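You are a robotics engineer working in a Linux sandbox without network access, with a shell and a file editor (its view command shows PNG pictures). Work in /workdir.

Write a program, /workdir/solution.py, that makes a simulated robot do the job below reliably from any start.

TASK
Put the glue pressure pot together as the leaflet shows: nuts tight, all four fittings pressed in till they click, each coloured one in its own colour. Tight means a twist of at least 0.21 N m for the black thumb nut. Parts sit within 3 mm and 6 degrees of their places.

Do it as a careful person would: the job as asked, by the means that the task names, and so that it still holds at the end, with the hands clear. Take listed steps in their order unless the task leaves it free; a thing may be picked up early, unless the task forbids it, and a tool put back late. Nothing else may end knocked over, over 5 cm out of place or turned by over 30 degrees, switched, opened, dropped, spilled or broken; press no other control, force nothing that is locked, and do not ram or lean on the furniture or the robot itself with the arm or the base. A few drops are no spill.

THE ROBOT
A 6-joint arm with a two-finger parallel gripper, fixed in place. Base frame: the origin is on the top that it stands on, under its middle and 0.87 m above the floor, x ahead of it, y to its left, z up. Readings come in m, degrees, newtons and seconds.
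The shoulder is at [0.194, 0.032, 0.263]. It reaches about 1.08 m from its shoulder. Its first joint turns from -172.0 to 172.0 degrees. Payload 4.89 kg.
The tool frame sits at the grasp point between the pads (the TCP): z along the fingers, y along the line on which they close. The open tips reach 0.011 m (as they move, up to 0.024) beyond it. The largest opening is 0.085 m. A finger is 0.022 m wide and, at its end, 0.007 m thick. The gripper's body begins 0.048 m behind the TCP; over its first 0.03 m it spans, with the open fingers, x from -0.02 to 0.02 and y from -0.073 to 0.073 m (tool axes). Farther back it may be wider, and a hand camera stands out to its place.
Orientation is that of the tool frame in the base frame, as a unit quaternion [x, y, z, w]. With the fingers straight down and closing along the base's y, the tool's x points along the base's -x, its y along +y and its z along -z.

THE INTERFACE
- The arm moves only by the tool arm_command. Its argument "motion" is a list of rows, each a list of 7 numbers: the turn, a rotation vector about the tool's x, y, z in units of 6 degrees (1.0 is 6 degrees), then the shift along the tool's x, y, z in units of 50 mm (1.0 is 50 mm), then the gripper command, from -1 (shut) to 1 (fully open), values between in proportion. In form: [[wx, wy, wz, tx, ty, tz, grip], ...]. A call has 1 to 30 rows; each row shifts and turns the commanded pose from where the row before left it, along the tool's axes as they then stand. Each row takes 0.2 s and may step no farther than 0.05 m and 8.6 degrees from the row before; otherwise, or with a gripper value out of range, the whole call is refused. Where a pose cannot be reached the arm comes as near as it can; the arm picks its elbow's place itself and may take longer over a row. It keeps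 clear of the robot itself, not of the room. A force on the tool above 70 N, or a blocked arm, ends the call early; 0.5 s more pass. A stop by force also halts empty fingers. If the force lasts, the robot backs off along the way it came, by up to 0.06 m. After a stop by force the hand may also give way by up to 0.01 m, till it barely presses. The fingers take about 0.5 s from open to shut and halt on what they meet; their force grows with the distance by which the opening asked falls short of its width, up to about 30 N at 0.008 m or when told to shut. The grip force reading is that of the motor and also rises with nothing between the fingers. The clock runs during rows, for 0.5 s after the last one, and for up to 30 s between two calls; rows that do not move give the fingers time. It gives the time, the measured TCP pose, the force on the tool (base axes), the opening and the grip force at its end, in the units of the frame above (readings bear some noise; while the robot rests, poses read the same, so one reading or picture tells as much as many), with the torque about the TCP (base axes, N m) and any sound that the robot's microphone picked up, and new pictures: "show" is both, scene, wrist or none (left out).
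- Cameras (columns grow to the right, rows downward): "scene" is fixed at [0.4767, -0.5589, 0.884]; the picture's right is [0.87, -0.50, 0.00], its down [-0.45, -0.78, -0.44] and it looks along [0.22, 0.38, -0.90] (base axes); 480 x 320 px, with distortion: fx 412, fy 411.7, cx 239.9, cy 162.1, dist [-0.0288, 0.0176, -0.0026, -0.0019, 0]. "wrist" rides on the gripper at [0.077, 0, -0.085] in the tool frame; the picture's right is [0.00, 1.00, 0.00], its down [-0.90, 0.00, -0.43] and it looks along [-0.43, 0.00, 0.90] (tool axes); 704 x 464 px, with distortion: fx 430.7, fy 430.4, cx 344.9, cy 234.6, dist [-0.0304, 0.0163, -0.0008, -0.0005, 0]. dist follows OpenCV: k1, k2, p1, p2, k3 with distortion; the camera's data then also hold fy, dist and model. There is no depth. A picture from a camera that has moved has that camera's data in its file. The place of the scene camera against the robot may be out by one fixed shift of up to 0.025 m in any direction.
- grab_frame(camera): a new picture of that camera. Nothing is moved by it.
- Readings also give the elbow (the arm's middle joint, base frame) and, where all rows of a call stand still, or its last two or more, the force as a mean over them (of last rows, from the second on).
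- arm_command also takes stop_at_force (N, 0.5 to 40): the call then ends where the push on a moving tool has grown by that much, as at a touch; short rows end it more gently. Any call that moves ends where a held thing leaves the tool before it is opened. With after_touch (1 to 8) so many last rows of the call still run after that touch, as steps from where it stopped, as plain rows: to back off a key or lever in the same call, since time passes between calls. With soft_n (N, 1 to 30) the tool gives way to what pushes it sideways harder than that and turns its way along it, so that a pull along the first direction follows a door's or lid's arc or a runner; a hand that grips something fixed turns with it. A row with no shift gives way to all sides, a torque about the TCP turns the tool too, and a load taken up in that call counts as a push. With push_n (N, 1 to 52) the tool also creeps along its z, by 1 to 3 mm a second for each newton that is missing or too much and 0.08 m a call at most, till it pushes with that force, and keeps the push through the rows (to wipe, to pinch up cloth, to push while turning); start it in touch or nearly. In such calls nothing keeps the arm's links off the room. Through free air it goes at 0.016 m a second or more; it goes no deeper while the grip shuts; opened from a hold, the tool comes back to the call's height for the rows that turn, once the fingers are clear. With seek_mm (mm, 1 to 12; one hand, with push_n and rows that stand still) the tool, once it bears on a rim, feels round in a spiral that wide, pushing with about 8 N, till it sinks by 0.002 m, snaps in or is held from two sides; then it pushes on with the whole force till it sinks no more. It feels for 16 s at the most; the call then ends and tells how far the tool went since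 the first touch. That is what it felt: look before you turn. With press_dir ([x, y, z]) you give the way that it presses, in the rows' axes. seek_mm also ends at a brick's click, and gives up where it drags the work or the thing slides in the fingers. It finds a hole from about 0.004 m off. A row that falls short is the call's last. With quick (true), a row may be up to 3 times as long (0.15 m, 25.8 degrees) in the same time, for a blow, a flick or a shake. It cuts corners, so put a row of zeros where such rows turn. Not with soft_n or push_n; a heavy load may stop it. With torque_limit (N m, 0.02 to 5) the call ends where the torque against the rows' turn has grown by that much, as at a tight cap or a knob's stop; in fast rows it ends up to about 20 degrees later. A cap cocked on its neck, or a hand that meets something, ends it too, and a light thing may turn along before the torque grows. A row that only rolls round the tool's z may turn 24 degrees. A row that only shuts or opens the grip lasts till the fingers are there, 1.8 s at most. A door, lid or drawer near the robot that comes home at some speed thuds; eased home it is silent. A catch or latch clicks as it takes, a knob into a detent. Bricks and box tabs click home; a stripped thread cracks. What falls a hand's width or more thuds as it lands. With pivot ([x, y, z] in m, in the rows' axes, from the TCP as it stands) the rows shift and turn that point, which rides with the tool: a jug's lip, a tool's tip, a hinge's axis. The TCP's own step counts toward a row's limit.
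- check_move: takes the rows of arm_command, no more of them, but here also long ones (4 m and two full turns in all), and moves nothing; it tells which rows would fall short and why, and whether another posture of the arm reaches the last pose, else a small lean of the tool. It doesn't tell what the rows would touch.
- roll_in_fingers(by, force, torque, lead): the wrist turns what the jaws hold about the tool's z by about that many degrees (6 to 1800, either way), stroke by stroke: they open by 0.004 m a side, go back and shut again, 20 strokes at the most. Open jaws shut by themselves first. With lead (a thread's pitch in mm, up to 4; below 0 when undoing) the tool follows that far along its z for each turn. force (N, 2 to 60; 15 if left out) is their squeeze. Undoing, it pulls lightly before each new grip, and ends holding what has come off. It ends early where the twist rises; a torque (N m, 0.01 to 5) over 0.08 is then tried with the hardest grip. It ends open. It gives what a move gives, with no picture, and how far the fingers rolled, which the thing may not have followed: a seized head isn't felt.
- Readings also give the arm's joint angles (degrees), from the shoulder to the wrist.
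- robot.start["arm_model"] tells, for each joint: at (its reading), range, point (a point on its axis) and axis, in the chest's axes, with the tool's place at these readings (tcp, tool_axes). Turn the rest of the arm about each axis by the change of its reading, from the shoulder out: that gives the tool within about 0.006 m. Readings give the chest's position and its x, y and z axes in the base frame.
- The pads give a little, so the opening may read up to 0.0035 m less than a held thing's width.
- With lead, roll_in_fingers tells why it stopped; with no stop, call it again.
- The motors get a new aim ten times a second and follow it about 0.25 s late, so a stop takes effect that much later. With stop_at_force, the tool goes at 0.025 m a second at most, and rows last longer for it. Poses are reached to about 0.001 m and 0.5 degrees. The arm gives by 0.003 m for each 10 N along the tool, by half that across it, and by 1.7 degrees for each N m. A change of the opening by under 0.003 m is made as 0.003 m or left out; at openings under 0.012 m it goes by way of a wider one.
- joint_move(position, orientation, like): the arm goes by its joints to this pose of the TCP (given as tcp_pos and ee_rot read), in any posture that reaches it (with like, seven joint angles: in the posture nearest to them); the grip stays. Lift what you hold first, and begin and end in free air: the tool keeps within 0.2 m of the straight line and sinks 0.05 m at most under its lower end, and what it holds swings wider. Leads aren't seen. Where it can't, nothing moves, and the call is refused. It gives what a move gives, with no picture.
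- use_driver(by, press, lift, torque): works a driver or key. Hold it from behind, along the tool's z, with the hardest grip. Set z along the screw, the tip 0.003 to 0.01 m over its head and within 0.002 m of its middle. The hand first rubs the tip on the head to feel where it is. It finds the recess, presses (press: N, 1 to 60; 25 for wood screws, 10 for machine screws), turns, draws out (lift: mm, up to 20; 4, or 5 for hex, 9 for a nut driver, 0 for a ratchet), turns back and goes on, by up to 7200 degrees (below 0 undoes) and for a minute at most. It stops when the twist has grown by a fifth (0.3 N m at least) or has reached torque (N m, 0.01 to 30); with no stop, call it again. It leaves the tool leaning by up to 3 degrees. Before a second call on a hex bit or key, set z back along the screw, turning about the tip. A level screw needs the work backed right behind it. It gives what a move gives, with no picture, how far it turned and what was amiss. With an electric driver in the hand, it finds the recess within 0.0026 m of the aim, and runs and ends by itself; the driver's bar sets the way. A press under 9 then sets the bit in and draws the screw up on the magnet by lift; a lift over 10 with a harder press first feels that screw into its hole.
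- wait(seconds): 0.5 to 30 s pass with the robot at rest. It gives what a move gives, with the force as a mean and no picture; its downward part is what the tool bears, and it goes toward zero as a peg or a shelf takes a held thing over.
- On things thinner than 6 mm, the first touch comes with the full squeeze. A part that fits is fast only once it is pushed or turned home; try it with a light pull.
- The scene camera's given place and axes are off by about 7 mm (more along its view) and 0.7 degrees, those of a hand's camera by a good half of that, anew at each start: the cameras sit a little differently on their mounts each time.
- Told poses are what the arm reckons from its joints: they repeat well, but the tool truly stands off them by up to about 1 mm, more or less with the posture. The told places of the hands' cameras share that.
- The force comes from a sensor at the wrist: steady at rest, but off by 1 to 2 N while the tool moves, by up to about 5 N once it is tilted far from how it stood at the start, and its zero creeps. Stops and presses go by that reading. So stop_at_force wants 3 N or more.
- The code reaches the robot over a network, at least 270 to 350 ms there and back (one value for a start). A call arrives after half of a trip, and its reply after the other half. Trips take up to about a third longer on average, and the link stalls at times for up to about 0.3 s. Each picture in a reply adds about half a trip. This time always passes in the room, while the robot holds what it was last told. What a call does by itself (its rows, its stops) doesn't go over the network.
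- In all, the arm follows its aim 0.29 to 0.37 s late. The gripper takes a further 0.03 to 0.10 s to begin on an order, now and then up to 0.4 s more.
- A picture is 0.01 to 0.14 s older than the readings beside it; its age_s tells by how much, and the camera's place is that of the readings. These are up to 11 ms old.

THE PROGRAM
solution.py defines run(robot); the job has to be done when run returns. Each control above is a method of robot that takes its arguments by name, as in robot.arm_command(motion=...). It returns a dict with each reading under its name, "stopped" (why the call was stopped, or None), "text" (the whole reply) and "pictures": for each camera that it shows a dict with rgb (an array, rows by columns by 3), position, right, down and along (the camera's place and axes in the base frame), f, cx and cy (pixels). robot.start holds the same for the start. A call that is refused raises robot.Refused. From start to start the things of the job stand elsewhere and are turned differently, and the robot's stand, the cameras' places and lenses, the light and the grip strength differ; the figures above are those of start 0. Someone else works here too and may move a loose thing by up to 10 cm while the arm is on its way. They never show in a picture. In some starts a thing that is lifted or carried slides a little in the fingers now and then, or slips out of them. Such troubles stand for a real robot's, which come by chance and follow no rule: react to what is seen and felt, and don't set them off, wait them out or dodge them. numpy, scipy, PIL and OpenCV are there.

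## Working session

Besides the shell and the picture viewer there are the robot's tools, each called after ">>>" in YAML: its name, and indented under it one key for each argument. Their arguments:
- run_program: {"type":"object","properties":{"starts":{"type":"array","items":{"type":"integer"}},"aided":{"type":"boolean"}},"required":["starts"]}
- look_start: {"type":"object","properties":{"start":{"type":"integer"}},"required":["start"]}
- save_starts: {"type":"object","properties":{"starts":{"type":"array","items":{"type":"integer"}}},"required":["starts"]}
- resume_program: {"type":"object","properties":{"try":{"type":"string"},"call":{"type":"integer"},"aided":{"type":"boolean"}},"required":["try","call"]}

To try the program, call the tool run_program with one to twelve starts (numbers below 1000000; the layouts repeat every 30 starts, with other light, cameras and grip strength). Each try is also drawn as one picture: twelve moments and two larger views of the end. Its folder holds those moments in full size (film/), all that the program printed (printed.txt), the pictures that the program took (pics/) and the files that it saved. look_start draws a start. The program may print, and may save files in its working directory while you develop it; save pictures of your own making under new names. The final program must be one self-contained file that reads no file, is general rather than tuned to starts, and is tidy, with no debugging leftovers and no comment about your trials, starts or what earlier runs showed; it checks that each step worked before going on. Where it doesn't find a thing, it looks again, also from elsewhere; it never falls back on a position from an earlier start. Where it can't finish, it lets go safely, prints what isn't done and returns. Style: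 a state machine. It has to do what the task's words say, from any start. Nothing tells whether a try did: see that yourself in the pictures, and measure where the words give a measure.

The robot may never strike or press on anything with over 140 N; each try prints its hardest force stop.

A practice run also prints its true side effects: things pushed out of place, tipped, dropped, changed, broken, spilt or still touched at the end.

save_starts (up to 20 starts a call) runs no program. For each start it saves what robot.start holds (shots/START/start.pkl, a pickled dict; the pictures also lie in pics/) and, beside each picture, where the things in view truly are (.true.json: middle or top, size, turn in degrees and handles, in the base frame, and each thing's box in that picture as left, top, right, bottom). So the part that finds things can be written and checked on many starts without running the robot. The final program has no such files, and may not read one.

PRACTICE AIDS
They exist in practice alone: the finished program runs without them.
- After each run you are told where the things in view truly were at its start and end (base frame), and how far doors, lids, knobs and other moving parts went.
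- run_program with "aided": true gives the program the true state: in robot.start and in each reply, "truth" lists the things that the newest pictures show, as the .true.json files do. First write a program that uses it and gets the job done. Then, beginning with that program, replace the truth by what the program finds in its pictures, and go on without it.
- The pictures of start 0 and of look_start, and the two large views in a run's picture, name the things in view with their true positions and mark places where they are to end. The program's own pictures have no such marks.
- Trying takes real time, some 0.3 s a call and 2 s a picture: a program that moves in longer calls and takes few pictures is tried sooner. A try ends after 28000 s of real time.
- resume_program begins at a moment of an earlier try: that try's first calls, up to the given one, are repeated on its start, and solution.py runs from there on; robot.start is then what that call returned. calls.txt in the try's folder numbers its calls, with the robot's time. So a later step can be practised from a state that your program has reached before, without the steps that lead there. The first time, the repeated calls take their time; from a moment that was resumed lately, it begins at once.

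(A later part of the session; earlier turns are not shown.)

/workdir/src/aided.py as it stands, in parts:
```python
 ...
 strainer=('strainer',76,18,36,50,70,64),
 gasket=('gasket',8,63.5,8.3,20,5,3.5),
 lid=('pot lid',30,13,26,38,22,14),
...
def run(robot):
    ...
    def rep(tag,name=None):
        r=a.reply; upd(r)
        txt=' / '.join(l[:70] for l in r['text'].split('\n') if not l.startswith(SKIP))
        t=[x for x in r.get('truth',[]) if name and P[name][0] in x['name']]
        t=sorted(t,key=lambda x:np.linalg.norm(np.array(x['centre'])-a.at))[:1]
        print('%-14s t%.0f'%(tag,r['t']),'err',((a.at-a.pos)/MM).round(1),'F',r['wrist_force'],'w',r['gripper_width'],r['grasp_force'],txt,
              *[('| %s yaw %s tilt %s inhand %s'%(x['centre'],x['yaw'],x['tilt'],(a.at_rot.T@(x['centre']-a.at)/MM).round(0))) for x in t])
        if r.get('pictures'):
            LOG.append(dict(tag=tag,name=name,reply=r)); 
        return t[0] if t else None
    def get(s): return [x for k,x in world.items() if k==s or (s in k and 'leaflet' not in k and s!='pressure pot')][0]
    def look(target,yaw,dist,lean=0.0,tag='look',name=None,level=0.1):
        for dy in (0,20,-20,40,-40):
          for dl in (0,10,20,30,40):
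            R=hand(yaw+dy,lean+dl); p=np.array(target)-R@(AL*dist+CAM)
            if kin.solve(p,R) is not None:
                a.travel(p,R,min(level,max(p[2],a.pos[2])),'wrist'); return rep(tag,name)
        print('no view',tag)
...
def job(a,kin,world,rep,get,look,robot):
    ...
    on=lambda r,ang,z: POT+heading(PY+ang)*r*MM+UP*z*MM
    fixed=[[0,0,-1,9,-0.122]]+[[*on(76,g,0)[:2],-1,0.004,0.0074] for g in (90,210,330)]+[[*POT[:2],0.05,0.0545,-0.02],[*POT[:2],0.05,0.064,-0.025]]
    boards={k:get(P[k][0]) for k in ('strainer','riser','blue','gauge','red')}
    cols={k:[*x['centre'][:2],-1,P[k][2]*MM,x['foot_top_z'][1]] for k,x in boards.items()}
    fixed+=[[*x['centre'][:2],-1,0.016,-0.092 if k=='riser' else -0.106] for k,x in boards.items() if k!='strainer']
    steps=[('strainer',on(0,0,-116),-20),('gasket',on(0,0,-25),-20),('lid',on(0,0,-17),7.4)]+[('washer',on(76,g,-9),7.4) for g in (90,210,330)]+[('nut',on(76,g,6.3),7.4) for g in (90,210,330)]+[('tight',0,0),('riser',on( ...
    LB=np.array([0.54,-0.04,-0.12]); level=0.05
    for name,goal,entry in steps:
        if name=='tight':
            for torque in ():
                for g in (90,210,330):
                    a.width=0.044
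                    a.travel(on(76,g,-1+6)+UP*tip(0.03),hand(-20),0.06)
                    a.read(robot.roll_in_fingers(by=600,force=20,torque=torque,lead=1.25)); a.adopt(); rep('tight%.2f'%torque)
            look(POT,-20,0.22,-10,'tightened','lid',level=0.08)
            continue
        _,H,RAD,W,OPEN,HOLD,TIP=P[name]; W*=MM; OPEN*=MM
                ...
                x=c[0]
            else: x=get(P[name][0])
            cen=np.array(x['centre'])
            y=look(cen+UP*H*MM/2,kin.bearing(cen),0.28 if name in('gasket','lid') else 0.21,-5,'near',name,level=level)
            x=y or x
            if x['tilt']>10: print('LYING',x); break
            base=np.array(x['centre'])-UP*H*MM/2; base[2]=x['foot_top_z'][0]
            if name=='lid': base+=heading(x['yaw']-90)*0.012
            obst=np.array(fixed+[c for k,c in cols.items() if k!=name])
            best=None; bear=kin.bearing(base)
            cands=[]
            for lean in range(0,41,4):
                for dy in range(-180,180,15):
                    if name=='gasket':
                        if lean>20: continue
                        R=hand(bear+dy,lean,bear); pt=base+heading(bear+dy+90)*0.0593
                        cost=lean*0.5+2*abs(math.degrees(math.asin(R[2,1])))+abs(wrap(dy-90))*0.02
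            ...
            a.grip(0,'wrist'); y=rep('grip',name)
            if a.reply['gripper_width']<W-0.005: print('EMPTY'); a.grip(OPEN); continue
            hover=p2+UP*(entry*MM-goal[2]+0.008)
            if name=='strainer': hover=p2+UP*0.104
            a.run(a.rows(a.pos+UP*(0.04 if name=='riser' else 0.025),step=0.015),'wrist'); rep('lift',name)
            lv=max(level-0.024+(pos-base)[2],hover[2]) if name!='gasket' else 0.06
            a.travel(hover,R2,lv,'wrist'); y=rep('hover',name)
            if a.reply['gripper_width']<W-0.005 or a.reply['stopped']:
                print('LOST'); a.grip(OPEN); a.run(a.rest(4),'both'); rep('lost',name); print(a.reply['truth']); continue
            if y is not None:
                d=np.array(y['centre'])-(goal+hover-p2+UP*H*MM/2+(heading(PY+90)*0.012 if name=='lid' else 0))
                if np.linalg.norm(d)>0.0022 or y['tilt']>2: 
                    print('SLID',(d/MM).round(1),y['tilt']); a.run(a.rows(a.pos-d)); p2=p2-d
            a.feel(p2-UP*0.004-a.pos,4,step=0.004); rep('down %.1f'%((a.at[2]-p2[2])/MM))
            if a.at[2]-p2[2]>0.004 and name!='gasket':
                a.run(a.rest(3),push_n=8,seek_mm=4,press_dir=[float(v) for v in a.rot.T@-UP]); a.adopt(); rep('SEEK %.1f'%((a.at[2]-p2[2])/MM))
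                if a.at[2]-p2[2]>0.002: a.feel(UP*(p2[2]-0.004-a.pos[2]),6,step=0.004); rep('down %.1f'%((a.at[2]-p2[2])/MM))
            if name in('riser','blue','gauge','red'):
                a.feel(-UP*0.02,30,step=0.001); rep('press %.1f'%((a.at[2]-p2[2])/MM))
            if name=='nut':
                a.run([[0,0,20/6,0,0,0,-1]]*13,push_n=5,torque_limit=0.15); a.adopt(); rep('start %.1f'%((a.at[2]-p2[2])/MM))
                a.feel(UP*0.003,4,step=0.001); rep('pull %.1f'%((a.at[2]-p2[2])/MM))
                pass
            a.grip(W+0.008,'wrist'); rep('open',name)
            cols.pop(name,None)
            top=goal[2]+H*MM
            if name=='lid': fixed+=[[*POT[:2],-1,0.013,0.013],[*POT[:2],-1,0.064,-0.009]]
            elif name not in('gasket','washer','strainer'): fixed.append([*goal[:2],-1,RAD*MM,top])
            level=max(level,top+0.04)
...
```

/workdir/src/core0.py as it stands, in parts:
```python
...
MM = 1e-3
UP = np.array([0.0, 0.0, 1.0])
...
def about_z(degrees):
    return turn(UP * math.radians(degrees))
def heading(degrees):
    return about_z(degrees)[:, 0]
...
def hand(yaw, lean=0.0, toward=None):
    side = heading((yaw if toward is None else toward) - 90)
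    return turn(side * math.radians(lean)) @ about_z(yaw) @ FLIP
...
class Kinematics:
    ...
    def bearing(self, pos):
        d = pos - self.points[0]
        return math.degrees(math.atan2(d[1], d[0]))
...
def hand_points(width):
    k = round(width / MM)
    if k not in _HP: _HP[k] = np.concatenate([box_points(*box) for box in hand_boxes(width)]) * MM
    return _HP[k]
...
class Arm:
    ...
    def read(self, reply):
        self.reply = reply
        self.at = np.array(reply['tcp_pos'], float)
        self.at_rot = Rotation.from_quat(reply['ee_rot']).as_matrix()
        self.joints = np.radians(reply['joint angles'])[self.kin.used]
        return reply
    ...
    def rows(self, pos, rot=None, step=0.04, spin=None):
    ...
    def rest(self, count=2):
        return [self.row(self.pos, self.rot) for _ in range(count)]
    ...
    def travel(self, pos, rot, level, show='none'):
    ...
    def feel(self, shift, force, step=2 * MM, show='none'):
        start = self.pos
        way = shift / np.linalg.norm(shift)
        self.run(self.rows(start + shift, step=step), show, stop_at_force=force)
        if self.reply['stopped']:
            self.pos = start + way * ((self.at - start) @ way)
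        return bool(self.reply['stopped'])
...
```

View /workdir/tmp/o.png

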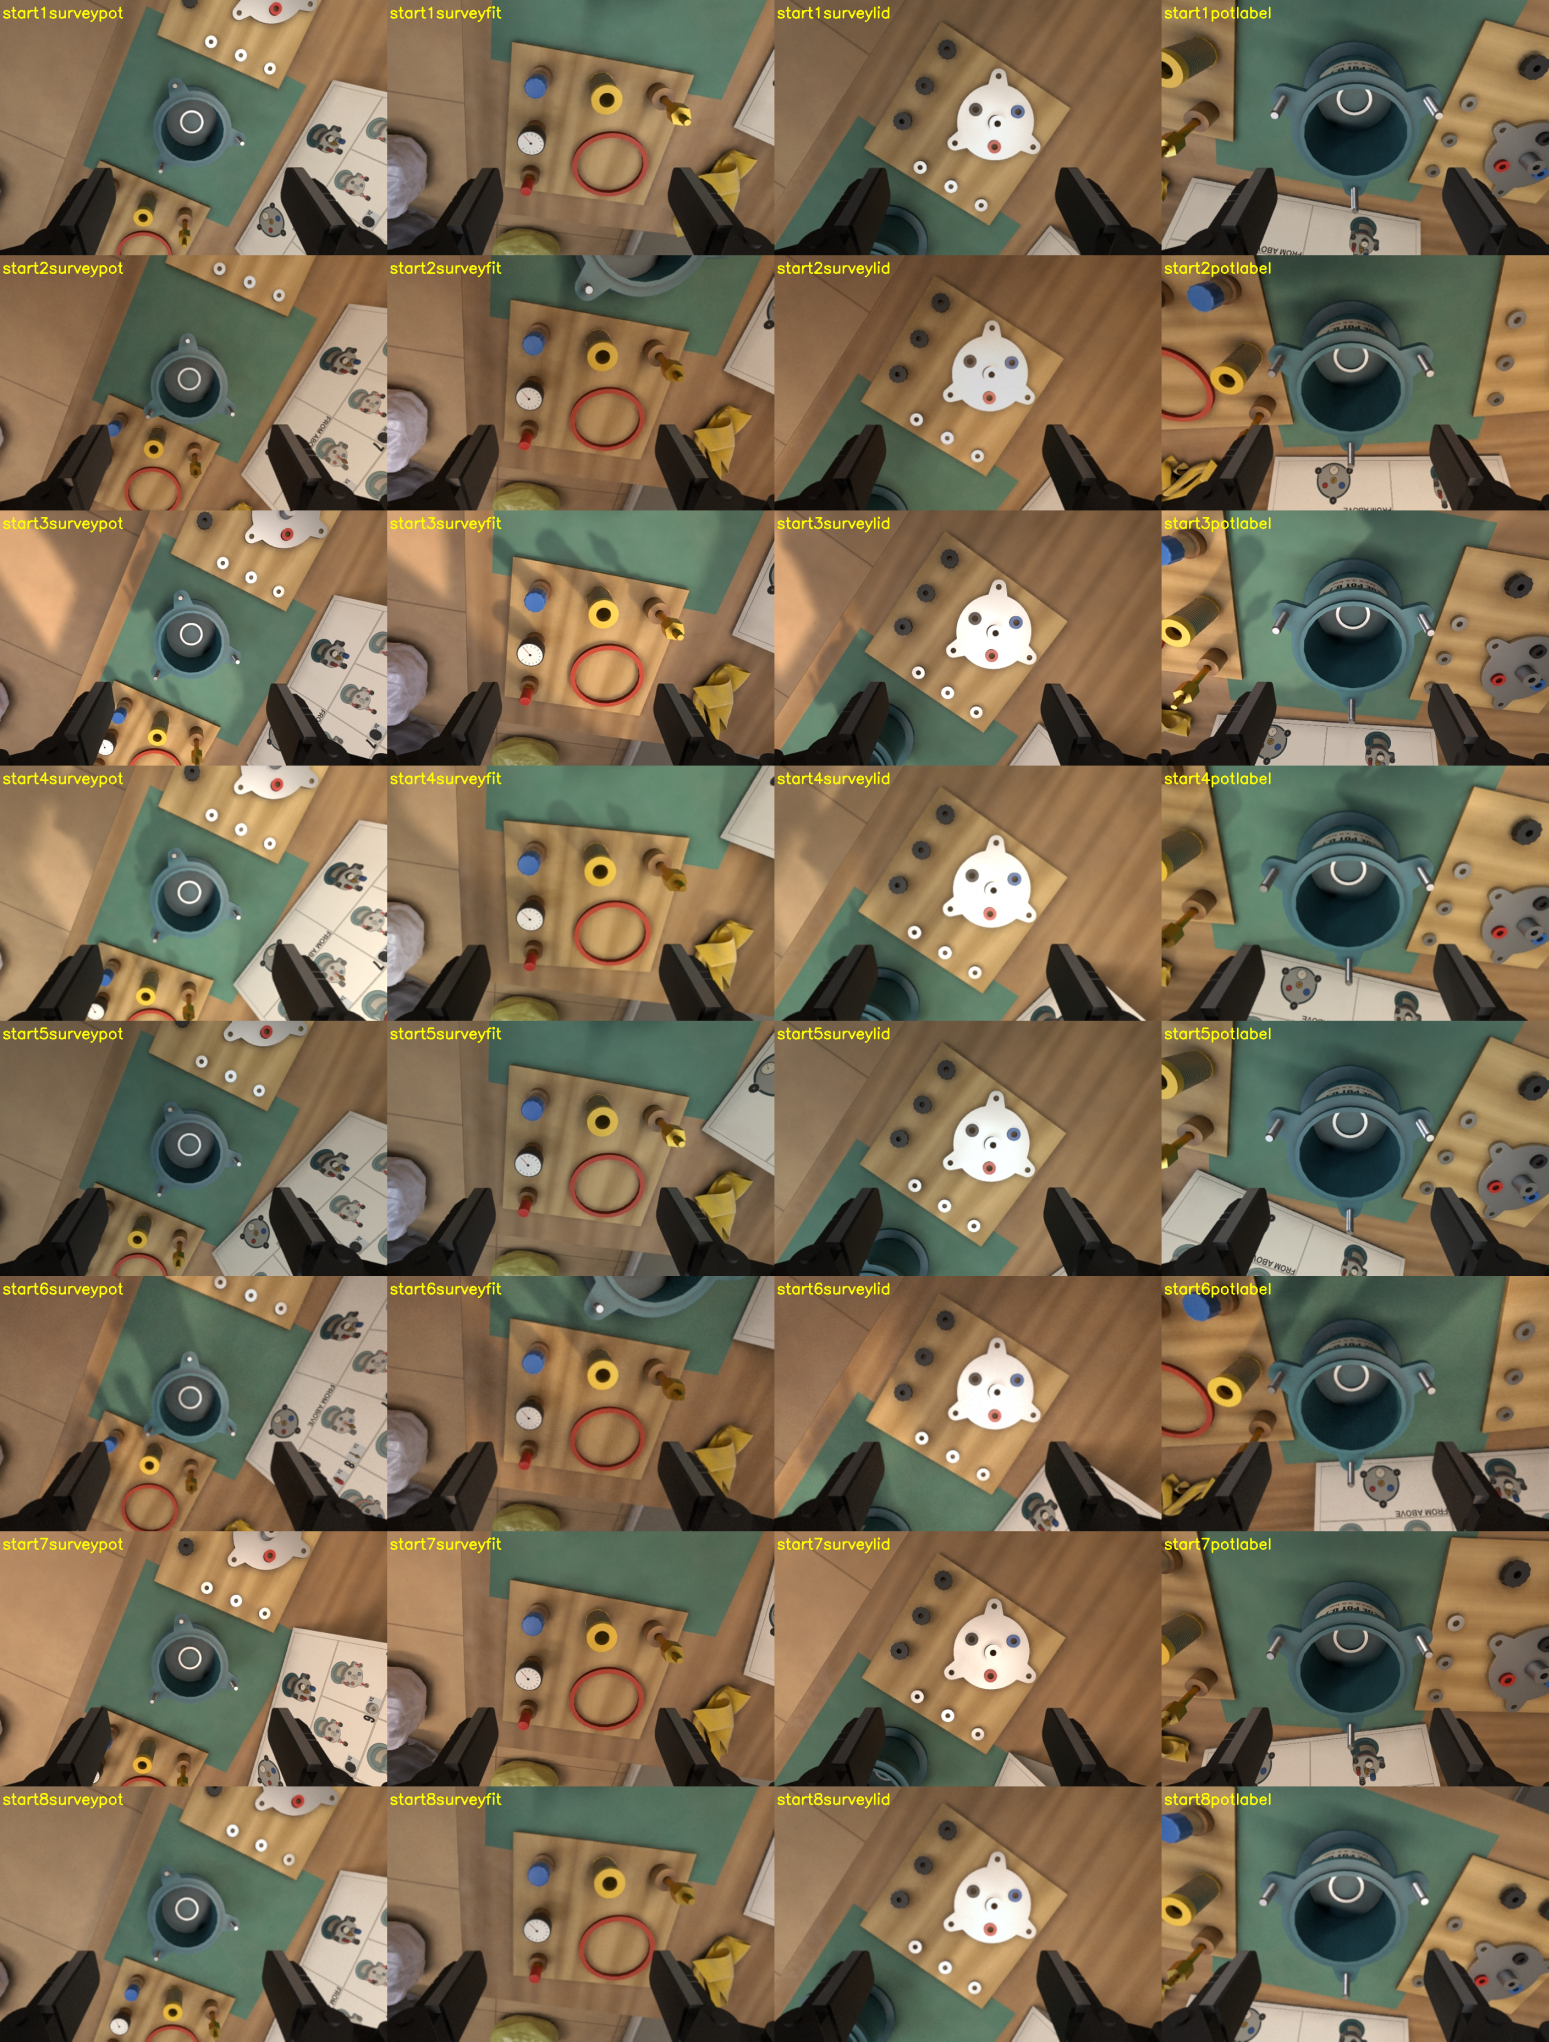

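```bash
cd /workdir; python - <<'EOF'
s=open('src/aided.py').read()
s=s.replace("gasket=('gasket',8,63.5,8.3,20,5,3.5)","gasket=('gasket',8,63.5,8.3,20,5,2.5)")
s=s.replace("""            obst=np.array(fixed""","""            if name=='gasket' and np.linalg.norm(base[:2]-[0.06,0])>0.975:
                bear=kin.bearing(base); R=hand(bear+90,16,bear); pos=base-heading(bear)*0.056-R[:,2]*0.024
                pos=pos+UP*(base[2]+0.001-(pos+hand_points(0.02)@R.T)[:,2].min())
                a.travel(pos+UP*0.015,R,level); a.feel(-UP*0.015,5); a.feel(-heading(bear)*(np.linalg.norm(base[:2]-[0.06,0])-0.955),5,step=0.005); rep('drag')
                a.run(a.rows(a.pos+heading(bear)*0.002)+a.rows(a.pos+UP*0.03))
                x=look(base-heading(bear)*0.05,bear,0.28,-5,'near',name,level=0.0)
                base=np.array(x['centre'])-UP*H*MM/2; base[2]=x['foot_top_z'][0]
            obst=np.array(fixed""")
s=s.replace("        if name=='tight':","""        if name!='tight':
            pot=get('pressure pot'); new=np.array(pot['centre'])+heading(pot['yaw']-90)*0.0095; new[2]=0
            goal=new+about_z(pot['yaw']-PY)@(goal-POT)
        if name=='tight':""")
s=s.replace("a.run([[0,0,20/6,0,0,0,-1]]*13,push_n=5,torque_limit=0.15)","a.run([[0,0,20/6,0,0,0,-1]]*13,push_n=5,torque_limit=0.15,soft_n=2)")
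s=s.replace("""        return t[0] if t else None""","""        return t[0] if t else None""")
s=s.replace("a.run(a.rest(4),'both'); rep('lost',name); print(a.reply['truth']); continue","a.run(a.rest(8),'both'); rep('lost',name); continue")
open('src/aided.py','w').write(s)
EOF
cat src/core0.py src/aided.py > solution.py
```

```text
(no output)
```

>>> run_program:
  starts: [10,11,12,13,14,15,16,17,18,19,20,21]
  aided: true

```text
start 10: the program ran to its end; ended at 508 s after 171 calls; force stops 0; side effects: none; picture: runs/015_start10/film.png
truly, at the start (base frame, m): pressure pot middle [0.744, -0.258, -0.061], turned -37.0 degrees; glue strainer middle [0.854, -0.348, -0.084], turned -45.0 degrees; lid gasket middle [0.982, -0.411, -0.118], turned -45.0 degrees; pressure pot lid middle [0.544, 0.035, -0.107], turned -45.0 degrees; thick washer middle [0.583, -0.114, -0.118], turned -45.0 degrees; thick washer middle [0.627, -0.07, -0.118], turned -45.0 degrees; thick washer middle [0.671, -0.027, -0.118], turned -45.0 degrees; black thumb nut middle [0.405, -0.026, -0.113], turned -45.0 degrees; black thumb nut middle [0.453, -0.074, -0.113], turned -45.0 degrees; black thumb nut middle [0.5, -0.123, -0.113], turned -45.0 degrees; blue air regulator middle [0.798, -0.411, -0.089], turned -45.0 degrees; black pressure gauge middle [0.858, -0.471, -0.097], turned -45.0 degrees; red safety valve middle [0.918, -0.532, -0.095], turned -45.0 degrees; brass riser pipe middle [0.914, -0.288, -0.068], turned -45.0 degrees; pressure pot leaflet middle [0.863, 0.055, 0.003], turned -37.0 degrees; lid board middle [0.536, -0.023, -0.126], turned -45.0 degrees
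truly, at the end (base frame, m): pressure pot middle [0.744, -0.258, -0.061], turned -37.0 degrees; pressure pot lid middle [0.746, -0.257, -0.002], turned -37.0 degrees; thick washer middle [0.784, -0.206, -0.005], turned 8.0 degrees; thick washer middle [0.663, -0.258, -0.005], turned -49.0 degrees; thick washer middle [0.768, -0.336, -0.005], turned -114.0 degrees; black thumb nut middle [0.784, -0.205, 0.014], turned 170.0 degrees; black thumb nut middle [0.663, -0.257, 0.014], turned 165.0 degrees; black thumb nut middle [0.768, -0.336, 0.014], turned 158.0 degrees; blue air regulator middle [0.723, -0.23, 0.014], turned -52.0 degrees; black pressure gauge middle [0.715, -0.299, 0.006], turned -37.0 degrees; red safety valve middle [0.778, -0.272, 0.008], turned -162.0 degrees; brass riser pipe middle [0.738, -0.267, -0.004], turned -38.0 degrees; fittings board middle [0.918, -0.412, -0.111], turned -45.0 degrees; pressure pot leaflet middle [0.863, 0.055, 0.003], turned -37.0 degrees

start 11: the program ran to its end; ended at 525 s after 175 calls; force stops 0; side effects: none; picture: runs/015_start11/film.png
truly, at the start (base frame, m): pressure pot middle [0.693, -0.233, -0.061], turned -22.0 degrees; glue strainer middle [0.858, -0.342, -0.084], turned -43.0 degrees; lid gasket middle [0.987, -0.401, -0.118], turned -43.0 degrees; pressure pot lid middle [0.53, 0.026, -0.107], turned -41.0 degrees; thick washer middle [0.581, -0.119, -0.118], turned -41.0 degrees; thick washer middle [0.621, -0.072, -0.118], turned -41.0 degrees; thick washer middle [0.661, -0.025, -0.118], turned -41.0 degrees; black thumb nut middle [0.396, -0.046, -0.113], turned -41.0 degrees; black thumb nut middle [0.447, -0.09, -0.113], turned -41.0 degrees; black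 thumb nut middle [0.499, -0.134, -0.113], turned -41.0 degrees; blue air regulator middle [0.803, -0.407, -0.089], turned -43.0 degrees; black pressure gauge middle [0.866, -0.465, -0.097], turned -43.0 degrees; red safety valve middle [0.928, -0.523, -0.095], turned -43.0 degrees; brass riser pipe middle [0.916, -0.28, -0.068], turned -43.0 degrees; lid board middle [0.526, -0.032, -0.126], turned -41.0 degrees
truly, at the end (base frame, m): pressure pot middle [0.692, -0.231, -0.061], turned -24.0 degrees; pressure pot lid middle [0.693, -0.229, -0.002], turned -24.0 degrees; thick washer middle [0.719, -0.171, -0.005], turned 43.0 degrees; thick washer middle [0.613, -0.248, -0.005], turned -36.0 degrees; thick washer middle [0.733, -0.301, -0.005], turned -19.0 degrees; black thumb nut middle [0.719, -0.17, 0.014], turned 162.0 degrees; black thumb nut middle [0.612, -0.248, 0.014], turned 158.0 degrees; black thumb nut middle [0.733, -0.301, 0.014], turned 155.0 degrees; blue air regulator middle [0.664, -0.208, 0.014], turned -35.0 degrees; black pressure gauge middle [0.672, -0.277, 0.006], turned -22.0 degrees; red safety valve middle [0.728, -0.236, 0.008], turned 155.0 degrees; brass riser pipe middle [0.688, -0.241, -0.005], turned -82.0 degrees; pressure pot leaflet middle [0.929, 0.019, 0.003], turned -40.0 degrees; fittings board middle [0.923, -0.404, -0.111], turned -43.0 degrees; lid board middle [0.526, -0.032, -0.126], turned -41.0 degrees

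start 12: the program ran to its end; ended at 450 s after 169 calls; force stops 0; side effects: none; picture: runs/015_start12/film.png
truly, at the start (base frame, m): pressure pot middle [0.749, -0.207, -0.061], turned -34.0 degrees; glue strainer middle [0.854, -0.348, -0.084], turned -45.0 degrees; lid gasket middle [0.982, -0.411, -0.118], turned -45.0 degrees; pressure pot lid middle [0.539, 0.031, -0.107], turned -39.0 degrees; thick washer middle [0.592, -0.113, -0.118], turned -39.0 degrees; thick washer middle [0.632, -0.065, -0.118], turned -39.0 degrees; thick washer middle [0.671, -0.018, -0.118], turned -39.0 degrees; black thumb nut middle [0.406, -0.044, -0.113], turned -39.0 degrees; black thumb nut middle [0.458, -0.087, -0.113], turned -39.0 degrees; black thumb nut middle [0.511, -0.131, -0.113], turned -39.0 degrees; blue air regulator middle [0.798, -0.411, -0.089], turned -45.0 degrees; black pressure gauge middle [0.858, -0.471, -0.097], turned -45.0 degrees; red safety valve middle [0.918, -0.532, -0.095], turned -45.0 degrees; brass riser pipe middle [0.914, -0.288, -0.068], turned -45.0 degrees; lid board middle [0.536, -0.028, -0.126], turned -39.0 degrees
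truly, at the end (base frame, m): pressure pot middle [0.747, -0.208, -0.061], turned -34.0 degrees; lid gasket middle [0.74, -0.216, -0.021], turned -79.0 degrees; pressure pot lid middle [0.748, -0.206, -0.002], turned -35.0 degrees; thick washer middle [0.786, -0.154, -0.005], turned 31.0 degrees; thick washer middle [0.667, -0.21, -0.005], turned -25.0 degrees; thick washer middle [0.775, -0.284, -0.005], turned -34.0 degrees; black thumb nut middle [0.785, -0.153, 0.014], turned 179.0 degrees; black thumb nut middle [0.666, -0.21, 0.014], turned 159.0 degrees; black thumb nut middle [0.775, -0.284, 0.014], turned 156.0 degrees; blue air regulator middle [0.724, -0.18, 0.014], turned -49.0 degrees; black pressure gauge middle [0.719, -0.249, 0.006], turned -34.0 degrees; red safety valve middle [0.781, -0.219, 0.008], turned 147.0 degrees; brass riser pipe middle [0.742, -0.216, -0.005], turned -34.0 degrees; pressure pot leaflet middle [0.879, 0.043, 0.003], turned -37.0 degrees; fittings board middle [0.918, -0.411, -0.111], turned -45.0 degrees; lid board middle [0.536, -0.028, -0.126], turned -39.0 degrees

start 13: the program ran to its end; ended at 547 s after 199 calls; force stops 0; side effects: none; picture: runs/015_start13/film.png
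truly, at the start (base frame, m): pressure pot middle [0.721, -0.252, -0.061], turned -48.0 degrees; glue strainer middle [0.854, -0.348, -0.084], turned -45.0 degrees; lid gasket middle [0.982, -0.411, -0.118], turned -45.0 degrees; pressure pot lid middle [0.545, 0.027, -0.107], turned -42.0 degrees; thick washer middle [0.593, -0.119, -0.118], turned -42.0 degrees; thick washer middle [0.634, -0.073, -0.118], turned -42.0 degrees; thick washer middle [0.675, -0.026, -0.118], turned -42.0 degrees; black thumb nut middle [0.409, -0.042, -0.113], turned -42.0 degrees; black thumb nut middle [0.46, -0.087, -0.113], turned -42.0 degrees; black thumb nut middle [0.511, -0.133, -0.113], turned -42.0 degrees; blue air regulator middle [0.798, -0.411, -0.089], turned -45.0 degrees; black pressure gauge middle [0.858, -0.471, -0.097], turned -45.0 degrees; red safety valve middle [0.918, -0.532, -0.095], turned -45.0 degrees; brass riser pipe middle [0.914, -0.288, -0.068], turned -45.0 degrees
truly, at the end (base frame, m): pressure pot middle [0.721, -0.252, -0.061], turned -47.0 degrees; pressure pot lid middle [0.722, -0.25, -0.002], turned -47.0 degrees; thick washer middle [0.769, -0.206, -0.005], turned 16.0 degrees; thick washer middle [0.731, -0.332, -0.005], turned -45.0 degrees; black thumb nut middle [0.77, -0.206, 0.014], turned 158.0 degrees; black thumb nut middle [0.641, -0.236, 0.014], turned 163.0 degrees; black thumb nut middle [0.731, -0.332, 0.014], turned 145.0 degrees; blue air regulator middle [0.704, -0.22, 0.014], turned -78.0 degrees; black pressure gauge middle [0.684, -0.286, 0.006], turned -49.0 degrees; red safety valve middle [0.752, -0.27, 0.008], turned -166.0 degrees; brass riser pipe middle [0.713, -0.259, -0.005], turned -49.0 degrees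; fittings board middle [0.918, -0.411, -0.111], turned -45.0 degrees; pressure pot leaflet middle [0.937, 0.029, 0.003], turned -58.0 degrees; lid board middle [0.54, -0.031, -0.126], turned -42.0 degrees

start 14: the program ran to its end; ended at 558 s after 192 calls; force stops 0; side effects: none; picture: runs/015_start14/film.png
truly, at the start (base frame, m): pressure pot middle [0.758, -0.217, -0.061], turned -64.0 degrees; glue strainer middle [0.854, -0.348, -0.084], turned -45.0 degrees; lid gasket middle [0.982, -0.411, -0.118], turned -45.0 degrees; pressure pot lid middle [0.544, 0.029, -0.107], turned -45.0 degrees; thick washer middle [0.584, -0.12, -0.118], turned -45.0 degrees; thick washer middle [0.628, -0.076, -0.118], turned -45.0 degrees; thick washer middle [0.672, -0.032, -0.118], turned -45.0 degrees; black thumb nut middle [0.405, -0.033, -0.113], turned -45.0 degrees; black thumb nut middle [0.453, -0.081, -0.113], turned -45.0 degrees; black thumb nut middle [0.501, -0.129, -0.113], turned -45.0 degrees; blue air regulator middle [0.798, -0.411, -0.089], turned -45.0 degrees; black pressure gauge middle [0.858, -0.471, -0.097], turned -45.0 degrees; red safety valve middle [0.918, -0.532, -0.095], turned -45.0 degrees; brass riser pipe middle [0.914, -0.288, -0.068], turned -45.0 degrees
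truly, at the end (base frame, m): pressure pot middle [0.758, -0.217, -0.061], turned -64.0 degrees; pressure pot lid middle [0.762, -0.216, -0.002], turned -64.0 degrees; thick washer middle [0.819, -0.188, -0.005], turned -4.0 degrees; thick washer middle [0.688, -0.178, -0.005], turned -48.0 degrees; thick washer middle [0.745, -0.297, -0.005], turned 41.0 degrees; black thumb nut middle [0.818, -0.188, 0.014], turned 156.0 degrees; black thumb nut middle [0.687, -0.178, 0.014], turned 161.0 degrees; black thumb nut middle [0.744, -0.297, 0.014], turned 163.0 degrees; blue air regulator middle [0.754, -0.181, 0.014], turned -75.0 degrees; black pressure gauge middle [0.715, -0.239, 0.006], turned -64.0 degrees; red safety valve middle [0.784, -0.244, 0.008], turned 108.0 degrees; brass riser pipe middle [0.751, -0.221, -0.005], turned -64.0 degrees; pressure pot leaflet middle [0.943, -0.005, 0.003], turned -41.0 degrees; fittings board middle [0.918, -0.412, -0.111], turned -45.0 degrees; lid board middle [0.536, -0.03, -0.126], turned -45.0 degrees

start 15: the program ran to its end; ended at 487 s after 171 calls; force stops 0; side effects: none; picture: runs/015_start15/film.png
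truly, at the start (base frame, m): pressure pot middle [0.705, -0.227, -0.061], turned -55.0 degrees; glue strainer middle [0.853, -0.351, -0.084], turned -40.0 degrees; lid gasket middle [0.985, -0.405, -0.118], turned -40.0 degrees; pressure pot lid middle [0.541, 0.035, -0.107], turned -45.0 degrees; thick washer middle [0.58, -0.114, -0.118], turned -45.0 degrees; thick washer middle [0.624, -0.07, -0.118], turned -45.0 degrees; thick washer middle [0.668, -0.026, -0.118], turned -45.0 degrees; black thumb nut middle [0.401, -0.027, -0.113], turned -45.0 degrees; black thumb nut middle [0.45, -0.075, -0.113], turned -45.0 degrees; black thumb nut middle [0.498, -0.123, -0.113], turned -45.0 degrees; blue air regulator middle [0.801, -0.419, -0.089], turned -40.0 degrees; black pressure gauge middle [0.866, -0.474, -0.097], turned -40.0 degrees; red safety valve middle [0.931, -0.53, -0.095], turned -40.0 degrees; brass riser pipe middle [0.908, -0.287, -0.068], turned -40.0 degrees
truly, at the end (base frame, m): pressure pot middle [0.705, -0.227, -0.061], turned -54.0 degrees; pressure pot lid middle [0.707, -0.225, -0.002], turned -54.0 degrees; black thumb nut middle [0.759, -0.188, 0.014], turned 161.0 degrees; black thumb nut middle [0.628, -0.201, 0.014], turned 151.0 degrees; black thumb nut middle [0.705, -0.308, 0.014], turned 156.0 degrees; blue air regulator middle [0.693, -0.193, 0.014], turned -70.0 degrees; black pressure gauge middle [0.664, -0.256, 0.006], turned -55.0 degrees; red safety valve middle [0.812, -0.455, -0.098], turned 148.0 degrees; brass riser pipe middle [0.697, -0.232, -0.005], turned -55.0 degrees; fittings board middle [0.921, -0.41, -0.111], turned -40.0 degrees; yellow cloth middle [1.157, -0.298, -0.114], its own corners [[1.128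, -0.333, -0.111], [1.225, -0.393, -0.129], [1.09, -0.297, -0.119], [1.131, -0.224, -0.125]], 23% lying open

start 16: the program ran to its end; ended at 514 s after 185 calls; force stops 0; side effects: none; picture: runs/015_start16/film.png
truly, at the start (base frame, m): pressure pot middle [0.724, -0.218, -0.061], turned -41.0 degrees; glue strainer middle [0.833, -0.374, -0.084], turned -45.0 degrees; lid gasket middle [0.961, -0.436, -0.118], turned -45.0 degrees; pressure pot lid middle [0.544, 0.029, -0.107], turned -45.0 degrees; thick washer middle [0.584, -0.12, -0.118], turned -45.0 degrees; thick washer middle [0.628, -0.076, -0.118], turned -45.0 degrees; thick washer middle [0.672, -0.032, -0.118], turned -45.0 degrees; black thumb nut middle [0.405, -0.033, -0.113], turned -45.0 degrees; black thumb nut middle [0.453, -0.081, -0.113], turned -45.0 degrees; black thumb nut middle [0.501, -0.129, -0.113], turned -45.0 degrees; blue air regulator middle [0.777, -0.438, -0.089], turned -45.0 degrees; black pressure gauge middle [0.838, -0.497, -0.097], turned -45.0 degrees; red safety valve middle [0.898, -0.557, -0.095], turned -45.0 degrees; brass riser pipe middle [0.893, -0.313, -0.068], turned -45.0 degrees
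truly, at the end (base frame, m): pressure pot middle [0.721, -0.217, -0.061], turned -41.0 degrees; lid gasket middle [0.715, -0.224, -0.021], turned -25.0 degrees; pressure pot lid middle [0.722, -0.214, -0.002], turned -41.0 degrees; thick washer middle [0.765, -0.167, -0.005], turned -177.0 degrees; thick washer middle [0.64, -0.209, -0.005], turned -27.0 degrees; thick washer middle [0.74, -0.295, -0.005], turned -31.0 degrees; black thumb nut middle [0.765, -0.166, 0.014], turned 150.0 degrees; black thumb nut middle [0.641, -0.209, 0.014], turned 161.0 degrees; black thumb nut middle [0.74, -0.295, 0.014], turned 153.0 degrees; blue air regulator middle [0.702, -0.185, 0.014], turned -51.0 degrees; black pressure gauge middle [0.688, -0.253, 0.006], turned -41.0 degrees; red safety valve middle [0.754, -0.231, 0.008], turned -159.0 degrees; brass riser pipe middle [0.715, -0.223, -0.005], turned -41.0 degrees; pressure pot leaflet middle [0.909, -0.004, 0.003], turned -49.0 degrees; fittings board middle [0.897, -0.437, -0.111], turned -45.0 degrees; lid board middle [0.536, -0.03, -0.126], turned -45.0 degrees

start 17: the program ran to its end; ended at 557 s after 175 calls; force stops 0; side effects: pp nut1 on the floor; picture: runs/015_start17/film.png
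truly, at the start (base frame, m): pressure pot middle [0.73, -0.27, -0.061], turned -39.0 degrees; glue strainer middle [0.854, -0.348, -0.084], turned -45.0 degrees; lid gasket middle [0.982, -0.411, -0.118], turned -45.0 degrees; pressure pot lid middle [0.544, 0.029, -0.107], turned -45.0 degrees; thick washer middle [0.584, -0.12, -0.118], turned -45.0 degrees; thick washer middle [0.628, -0.076, -0.118], turned -45.0 degrees; thick washer middle [0.672, -0.032, -0.118], turned -45.0 degrees; black thumb nut middle [0.405, -0.033, -0.113], turned -45.0 degrees; black thumb nut middle [0.453, -0.081, -0.113], turned -45.0 degrees; black thumb nut middle [0.501, -0.129, -0.113], turned -45.0 degrees; blue air regulator middle [0.798, -0.411, -0.089], turned -45.0 degrees; black pressure gauge middle [0.858, -0.471, -0.097], turned -45.0 degrees; red safety valve middle [0.918, -0.532, -0.095], turned -45.0 degrees; brass riser pipe middle [0.914, -0.288, -0.068], turned -45.0 degrees; lid board middle [0.536, -0.03, -0.126], turned -45.0 degrees
truly, at the end (base frame, m): pressure pot middle [0.729, -0.274, -0.061], turned -35.0 degrees; pressure pot lid middle [0.725, -0.263, 0.01], turned -45.0 degrees; thick washer middle [0.767, -0.22, -0.002], turned -34.0 degrees; thick washer middle [0.813, -0.36, -0.118], turned 163.0 degrees; black thumb nut middle [0.767, -0.219, 0.014], turned 151.0 degrees; blue air regulator middle [0.705, -0.249, 0.03], turned -64.0 degrees; black pressure gauge middle [0.861, -0.447, -0.102], turned -3.0 degrees; red safety valve middle [0.83, -0.243, -0.121], turned -99.0 degrees; brass riser pipe middle [0.741, -0.125, -0.121], turned -175.0 degrees; fittings board middle [0.918, -0.411, -0.111], turned -45.0 degrees; pressure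 pot leaflet middle [0.915, 0.007, 0.003], turned -33.0 degrees; lid board middle [0.536, -0.03, -0.126], turned -45.0 degrees

start 18: the program ran to its end; ended at 493 s after 172 calls; force stops 0; side effects: none; picture: runs/015_start18/film.png
truly, at the start (base frame, m): pressure pot middle [0.724, -0.247, -0.061], turned -24.0 degrees; glue strainer middle [0.851, -0.354, -0.084], turned -46.0 degrees; lid gasket middle [0.977, -0.419, -0.118], turned -46.0 degrees; pressure pot lid middle [0.544, 0.029, -0.107], turned -45.0 degrees; thick washer middle [0.584, -0.12, -0.118], turned -45.0 degrees; thick washer middle [0.628, -0.076, -0.118], turned -45.0 degrees; thick washer middle [0.672, -0.032, -0.118], turned -45.0 degrees; black thumb nut middle [0.405, -0.033, -0.113], turned -45.0 degrees; black thumb nut middle [0.453, -0.081, -0.113], turned -45.0 degrees; black thumb nut middle [0.501, -0.129, -0.113], turned -45.0 degrees; blue air regulator middle [0.793, -0.416, -0.089], turned -46.0 degrees; black pressure gauge middle [0.852, -0.477, -0.097], turned -46.0 degrees; red safety valve middle [0.912, -0.538, -0.095], turned -46.0 degrees; brass riser pipe middle [0.912, -0.294, -0.068], turned -46.0 degrees; lid board middle [0.536, -0.03, -0.126], turned -45.0 degrees
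truly, at the end (base frame, m): pressure pot middle [0.722, -0.248, -0.061], turned -25.0 degrees; lid gasket middle [0.719, -0.255, -0.021], turned -26.0 degrees; pressure pot lid middle [0.723, -0.246, -0.002], turned -25.0 degrees; thick washer middle [0.75, -0.188, -0.005], turned 46.0 degrees; thick washer middle [0.642, -0.263, -0.005], turned -25.0 degrees; thick washer middle [0.761, -0.319, -0.005], turned -98.0 degrees; black thumb nut middle [0.75, -0.187, 0.014], turned 151.0 degrees; black thumb nut middle [0.642, -0.263, 0.014], turned 161.0 degrees; black thumb nut middle [0.762, -0.318, 0.014], turned 156.0 degrees; blue air regulator middle [0.695, -0.224, 0.014], turned -36.0 degrees; black pressure gauge middle [0.701, -0.293, 0.006], turned -24.0 degrees; red safety valve middle [0.757, -0.253, 0.008], turned 147.0 degrees; brass riser pipe middle [0.718, -0.257, -0.005], turned -24.0 degrees; pressure pot leaflet middle [0.917, -0.022, 0.003], turned -42.0 degrees; fittings board middle [0.914, -0.418, -0.111], turned -46.0 degrees; lid board middle [0.536, -0.03, -0.126], turned -45.0 degrees

start 19: the program ran to its end; ended at 499 s after 172 calls; force stops 0; side effects: none; picture: runs/015_start19/film.png
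truly, at the start (base frame, m): pressure pot middle [0.744, -0.222, -0.061], turned -22.0 degrees; glue strainer middle [0.854, -0.348, -0.084], turned -45.0 degrees; lid gasket middle [0.982, -0.411, -0.118], turned -45.0 degrees; pressure pot lid middle [0.532, 0.028, -0.107], turned -40.0 degrees; thick washer middle [0.583, -0.117, -0.118], turned -40.0 degrees; thick washer middle [0.624, -0.07, -0.118], turned -40.0 degrees; thick washer middle [0.664, -0.022, -0.118], turned -40.0 degrees; black thumb nut middle [0.398, -0.044, -0.113], turned -40.0 degrees; black thumb nut middle [0.45, -0.088, -0.113], turned -40.0 degrees; black thumb nut middle [0.502, -0.133, -0.113], turned -40.0 degrees; blue air regulator middle [0.798, -0.411, -0.089], turned -45.0 degrees; black pressure gauge middle [0.858, -0.471, -0.097], turned -45.0 degrees; red safety valve middle [0.918, -0.532, -0.095], turned -45.0 degrees; brass riser pipe middle [0.914, -0.288, -0.068], turned -45.0 degrees
truly, at the end (base frame, m): pressure pot middle [0.743, -0.222, -0.061], turned -22.0 degrees; lid gasket middle [0.74, -0.231, -0.021], turned -55.0 degrees; pressure pot lid middle [0.745, -0.219, -0.002], turned -22.0 degrees; thick washer middle [0.769, -0.161, -0.005], turned 44.0 degrees; thick washer middle [0.787, -0.291, -0.005], turned -36.0 degrees; black thumb nut middle [0.769, -0.16, 0.014], turned 170.0 degrees; black thumb nut middle [0.665, -0.24, 0.014], turned 156.0 degrees; black thumb nut middle [0.786, -0.29, 0.014], turned 168.0 degrees; blue air regulator middle [0.716, -0.199, 0.014], turned -52.0 degrees; black pressure gauge middle [0.725, -0.268, 0.006], turned -22.0 degrees; red safety valve middle [0.78, -0.225, 0.008], turned 144.0 degrees; brass riser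 pipe middle [0.741, -0.231, -0.005], turned -22.0 degrees; pressure pot leaflet middle [0.955, 0.01, 0.003], turned -40.0 degrees; fittings board middle [0.918, -0.411, -0.111], turned -45.0 degrees; lid board middle [0.528, -0.03, -0.126], turned -40.0 degrees

start 20: the program ran to its end; ended at 499 s after 170 calls; force stops 0; side effects: none; picture: runs/015_start20/film.png
truly, at the start (base frame, m): pressure pot middle [0.708, -0.225, -0.061], turned -14.0 degrees; glue strainer middle [0.854, -0.348, -0.084], turned -45.0 degrees; lid gasket middle [0.981, -0.412, -0.118], turned -45.0 degrees; pressure pot lid middle [0.544, 0.028, -0.107], turned -45.0 degrees; thick washer middle [0.584, -0.12, -0.118], turned -45.0 degrees; thick washer middle [0.628, -0.076, -0.118], turned -45.0 degrees; thick washer middle [0.672, -0.033, -0.118], turned -45.0 degrees; black thumb nut middle [0.405, -0.033, -0.113], turned -45.0 degrees; black thumb nut middle [0.453, -0.081, -0.113], turned -45.0 degrees; black thumb nut middle [0.501, -0.129, -0.113], turned -45.0 degrees; blue air regulator middle [0.798, -0.412, -0.089], turned -45.0 degrees; black pressure gauge middle [0.858, -0.472, -0.097], turned -45.0 degrees; red safety valve middle [0.918, -0.532, -0.095], turned -45.0 degrees; brass riser pipe middle [0.914, -0.288, -0.068], turned -45.0 degrees; lid board middle [0.536, -0.03, -0.126], turned -45.0 degrees
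truly, at the end (base frame, m): pressure pot middle [0.708, -0.226, -0.061], turned -14.0 degrees; lid gasket middle [0.708, -0.234, -0.021], turned -56.0 degrees; pressure pot lid middle [0.709, -0.223, -0.002], turned -14.0 degrees; thick washer middle [0.725, -0.161, -0.005], turned -123.0 degrees; thick washer middle [0.633, -0.256, -0.005], turned -34.0 degrees; thick washer middle [0.76, -0.288, -0.005], turned -89.0 degrees; black thumb nut middle [0.724, -0.161, 0.014], turned 149.0 degrees; black thumb nut middle [0.633, -0.256, 0.014], turned 156.0 degrees; black thumb nut middle [0.761, -0.287, 0.014], turned 167.0 degrees; blue air regulator middle [0.677, -0.207, 0.014], turned -44.0 degrees; black pressure gauge middle [0.696, -0.274, 0.006], turned -14.0 degrees; red safety valve middle [0.744, -0.224, 0.008], turned 152.0 degrees; brass riser pipe middle [0.706, -0.235, -0.005], turned -74.0 degrees; pressure pot leaflet middle [0.843, 0.045, 0.003], turned -49.0 degrees; fittings board middle [0.918, -0.412, -0.111], turned -45.0 degrees; lid board middle [0.536, -0.03, -0.126], turned -45.0 degrees

start 21: the program ran to its end; ended at 506 s after 174 calls; force stops 0; side effects: none; picture: runs/015_start21/film.png
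truly, at the start (base frame, m): pressure pot middle [0.732, -0.198, -0.061], turned -62.0 degrees; glue strainer middle [0.854, -0.348, -0.084], turned -45.0 degrees; lid gasket middle [0.982, -0.411, -0.118], turned -45.0 degrees; pressure pot lid middle [0.544, 0.029, -0.107], turned -45.0 degrees; thick washer middle [0.584, -0.12, -0.118], turned -45.0 degrees; thick washer middle [0.628, -0.076, -0.118], turned -45.0 degrees; thick washer middle [0.672, -0.032, -0.118], turned -45.0 degrees; black thumb nut middle [0.405, -0.033, -0.113], turned -45.0 degrees; black thumb nut middle [0.453, -0.081, -0.113], turned -45.0 degrees; black thumb nut middle [0.501, -0.129, -0.113], turned -45.0 degrees; blue air regulator middle [0.798, -0.411, -0.089], turned -45.0 degrees; black pressure gauge middle [0.858, -0.471, -0.097], turned -45.0 degrees; red safety valve middle [0.918, -0.532, -0.095], turned -45.0 degrees; brass riser pipe middle [0.914, -0.288, -0.068], turned -45.0 degrees; lid board middle [0.536, -0.03, -0.126], turned -45.0 degrees
truly, at the end (base frame, m): pressure pot middle [0.73, -0.198, -0.061], turned -62.0 degrees; pressure pot lid middle [0.732, -0.197, -0.002], turned -63.0 degrees; thick washer middle [0.789, -0.168, -0.005], turned 1.0 degrees; thick washer middle [0.719, -0.279, -0.005], turned 47.0 degrees; black thumb nut middle [0.789, -0.167, 0.014], turned 159.0 degrees; black thumb nut middle [0.658, -0.162, 0.014], turned 164.0 degrees; black thumb nut middle [0.719, -0.278, 0.014], turned 165.0 degrees; blue air regulator middle [0.724, -0.163, 0.014], turned -78.0 degrees; black pressure gauge middle [0.686, -0.221, 0.006], turned -64.0 degrees; red safety valve middle [0.755, -0.224, 0.008], turned 117.0 degrees; brass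 riser pipe middle [0.722, -0.203, -0.005], turned -63.0 degrees; pressure pot leaflet middle [0.874, 0.067, 0.003], turned -53.0 degrees; fittings board middle [0.918, -0.411, -0.111], turned -45.0 degrees; lid board middle [0.536, -0.03, -0.126], turned -45.0 degrees
```

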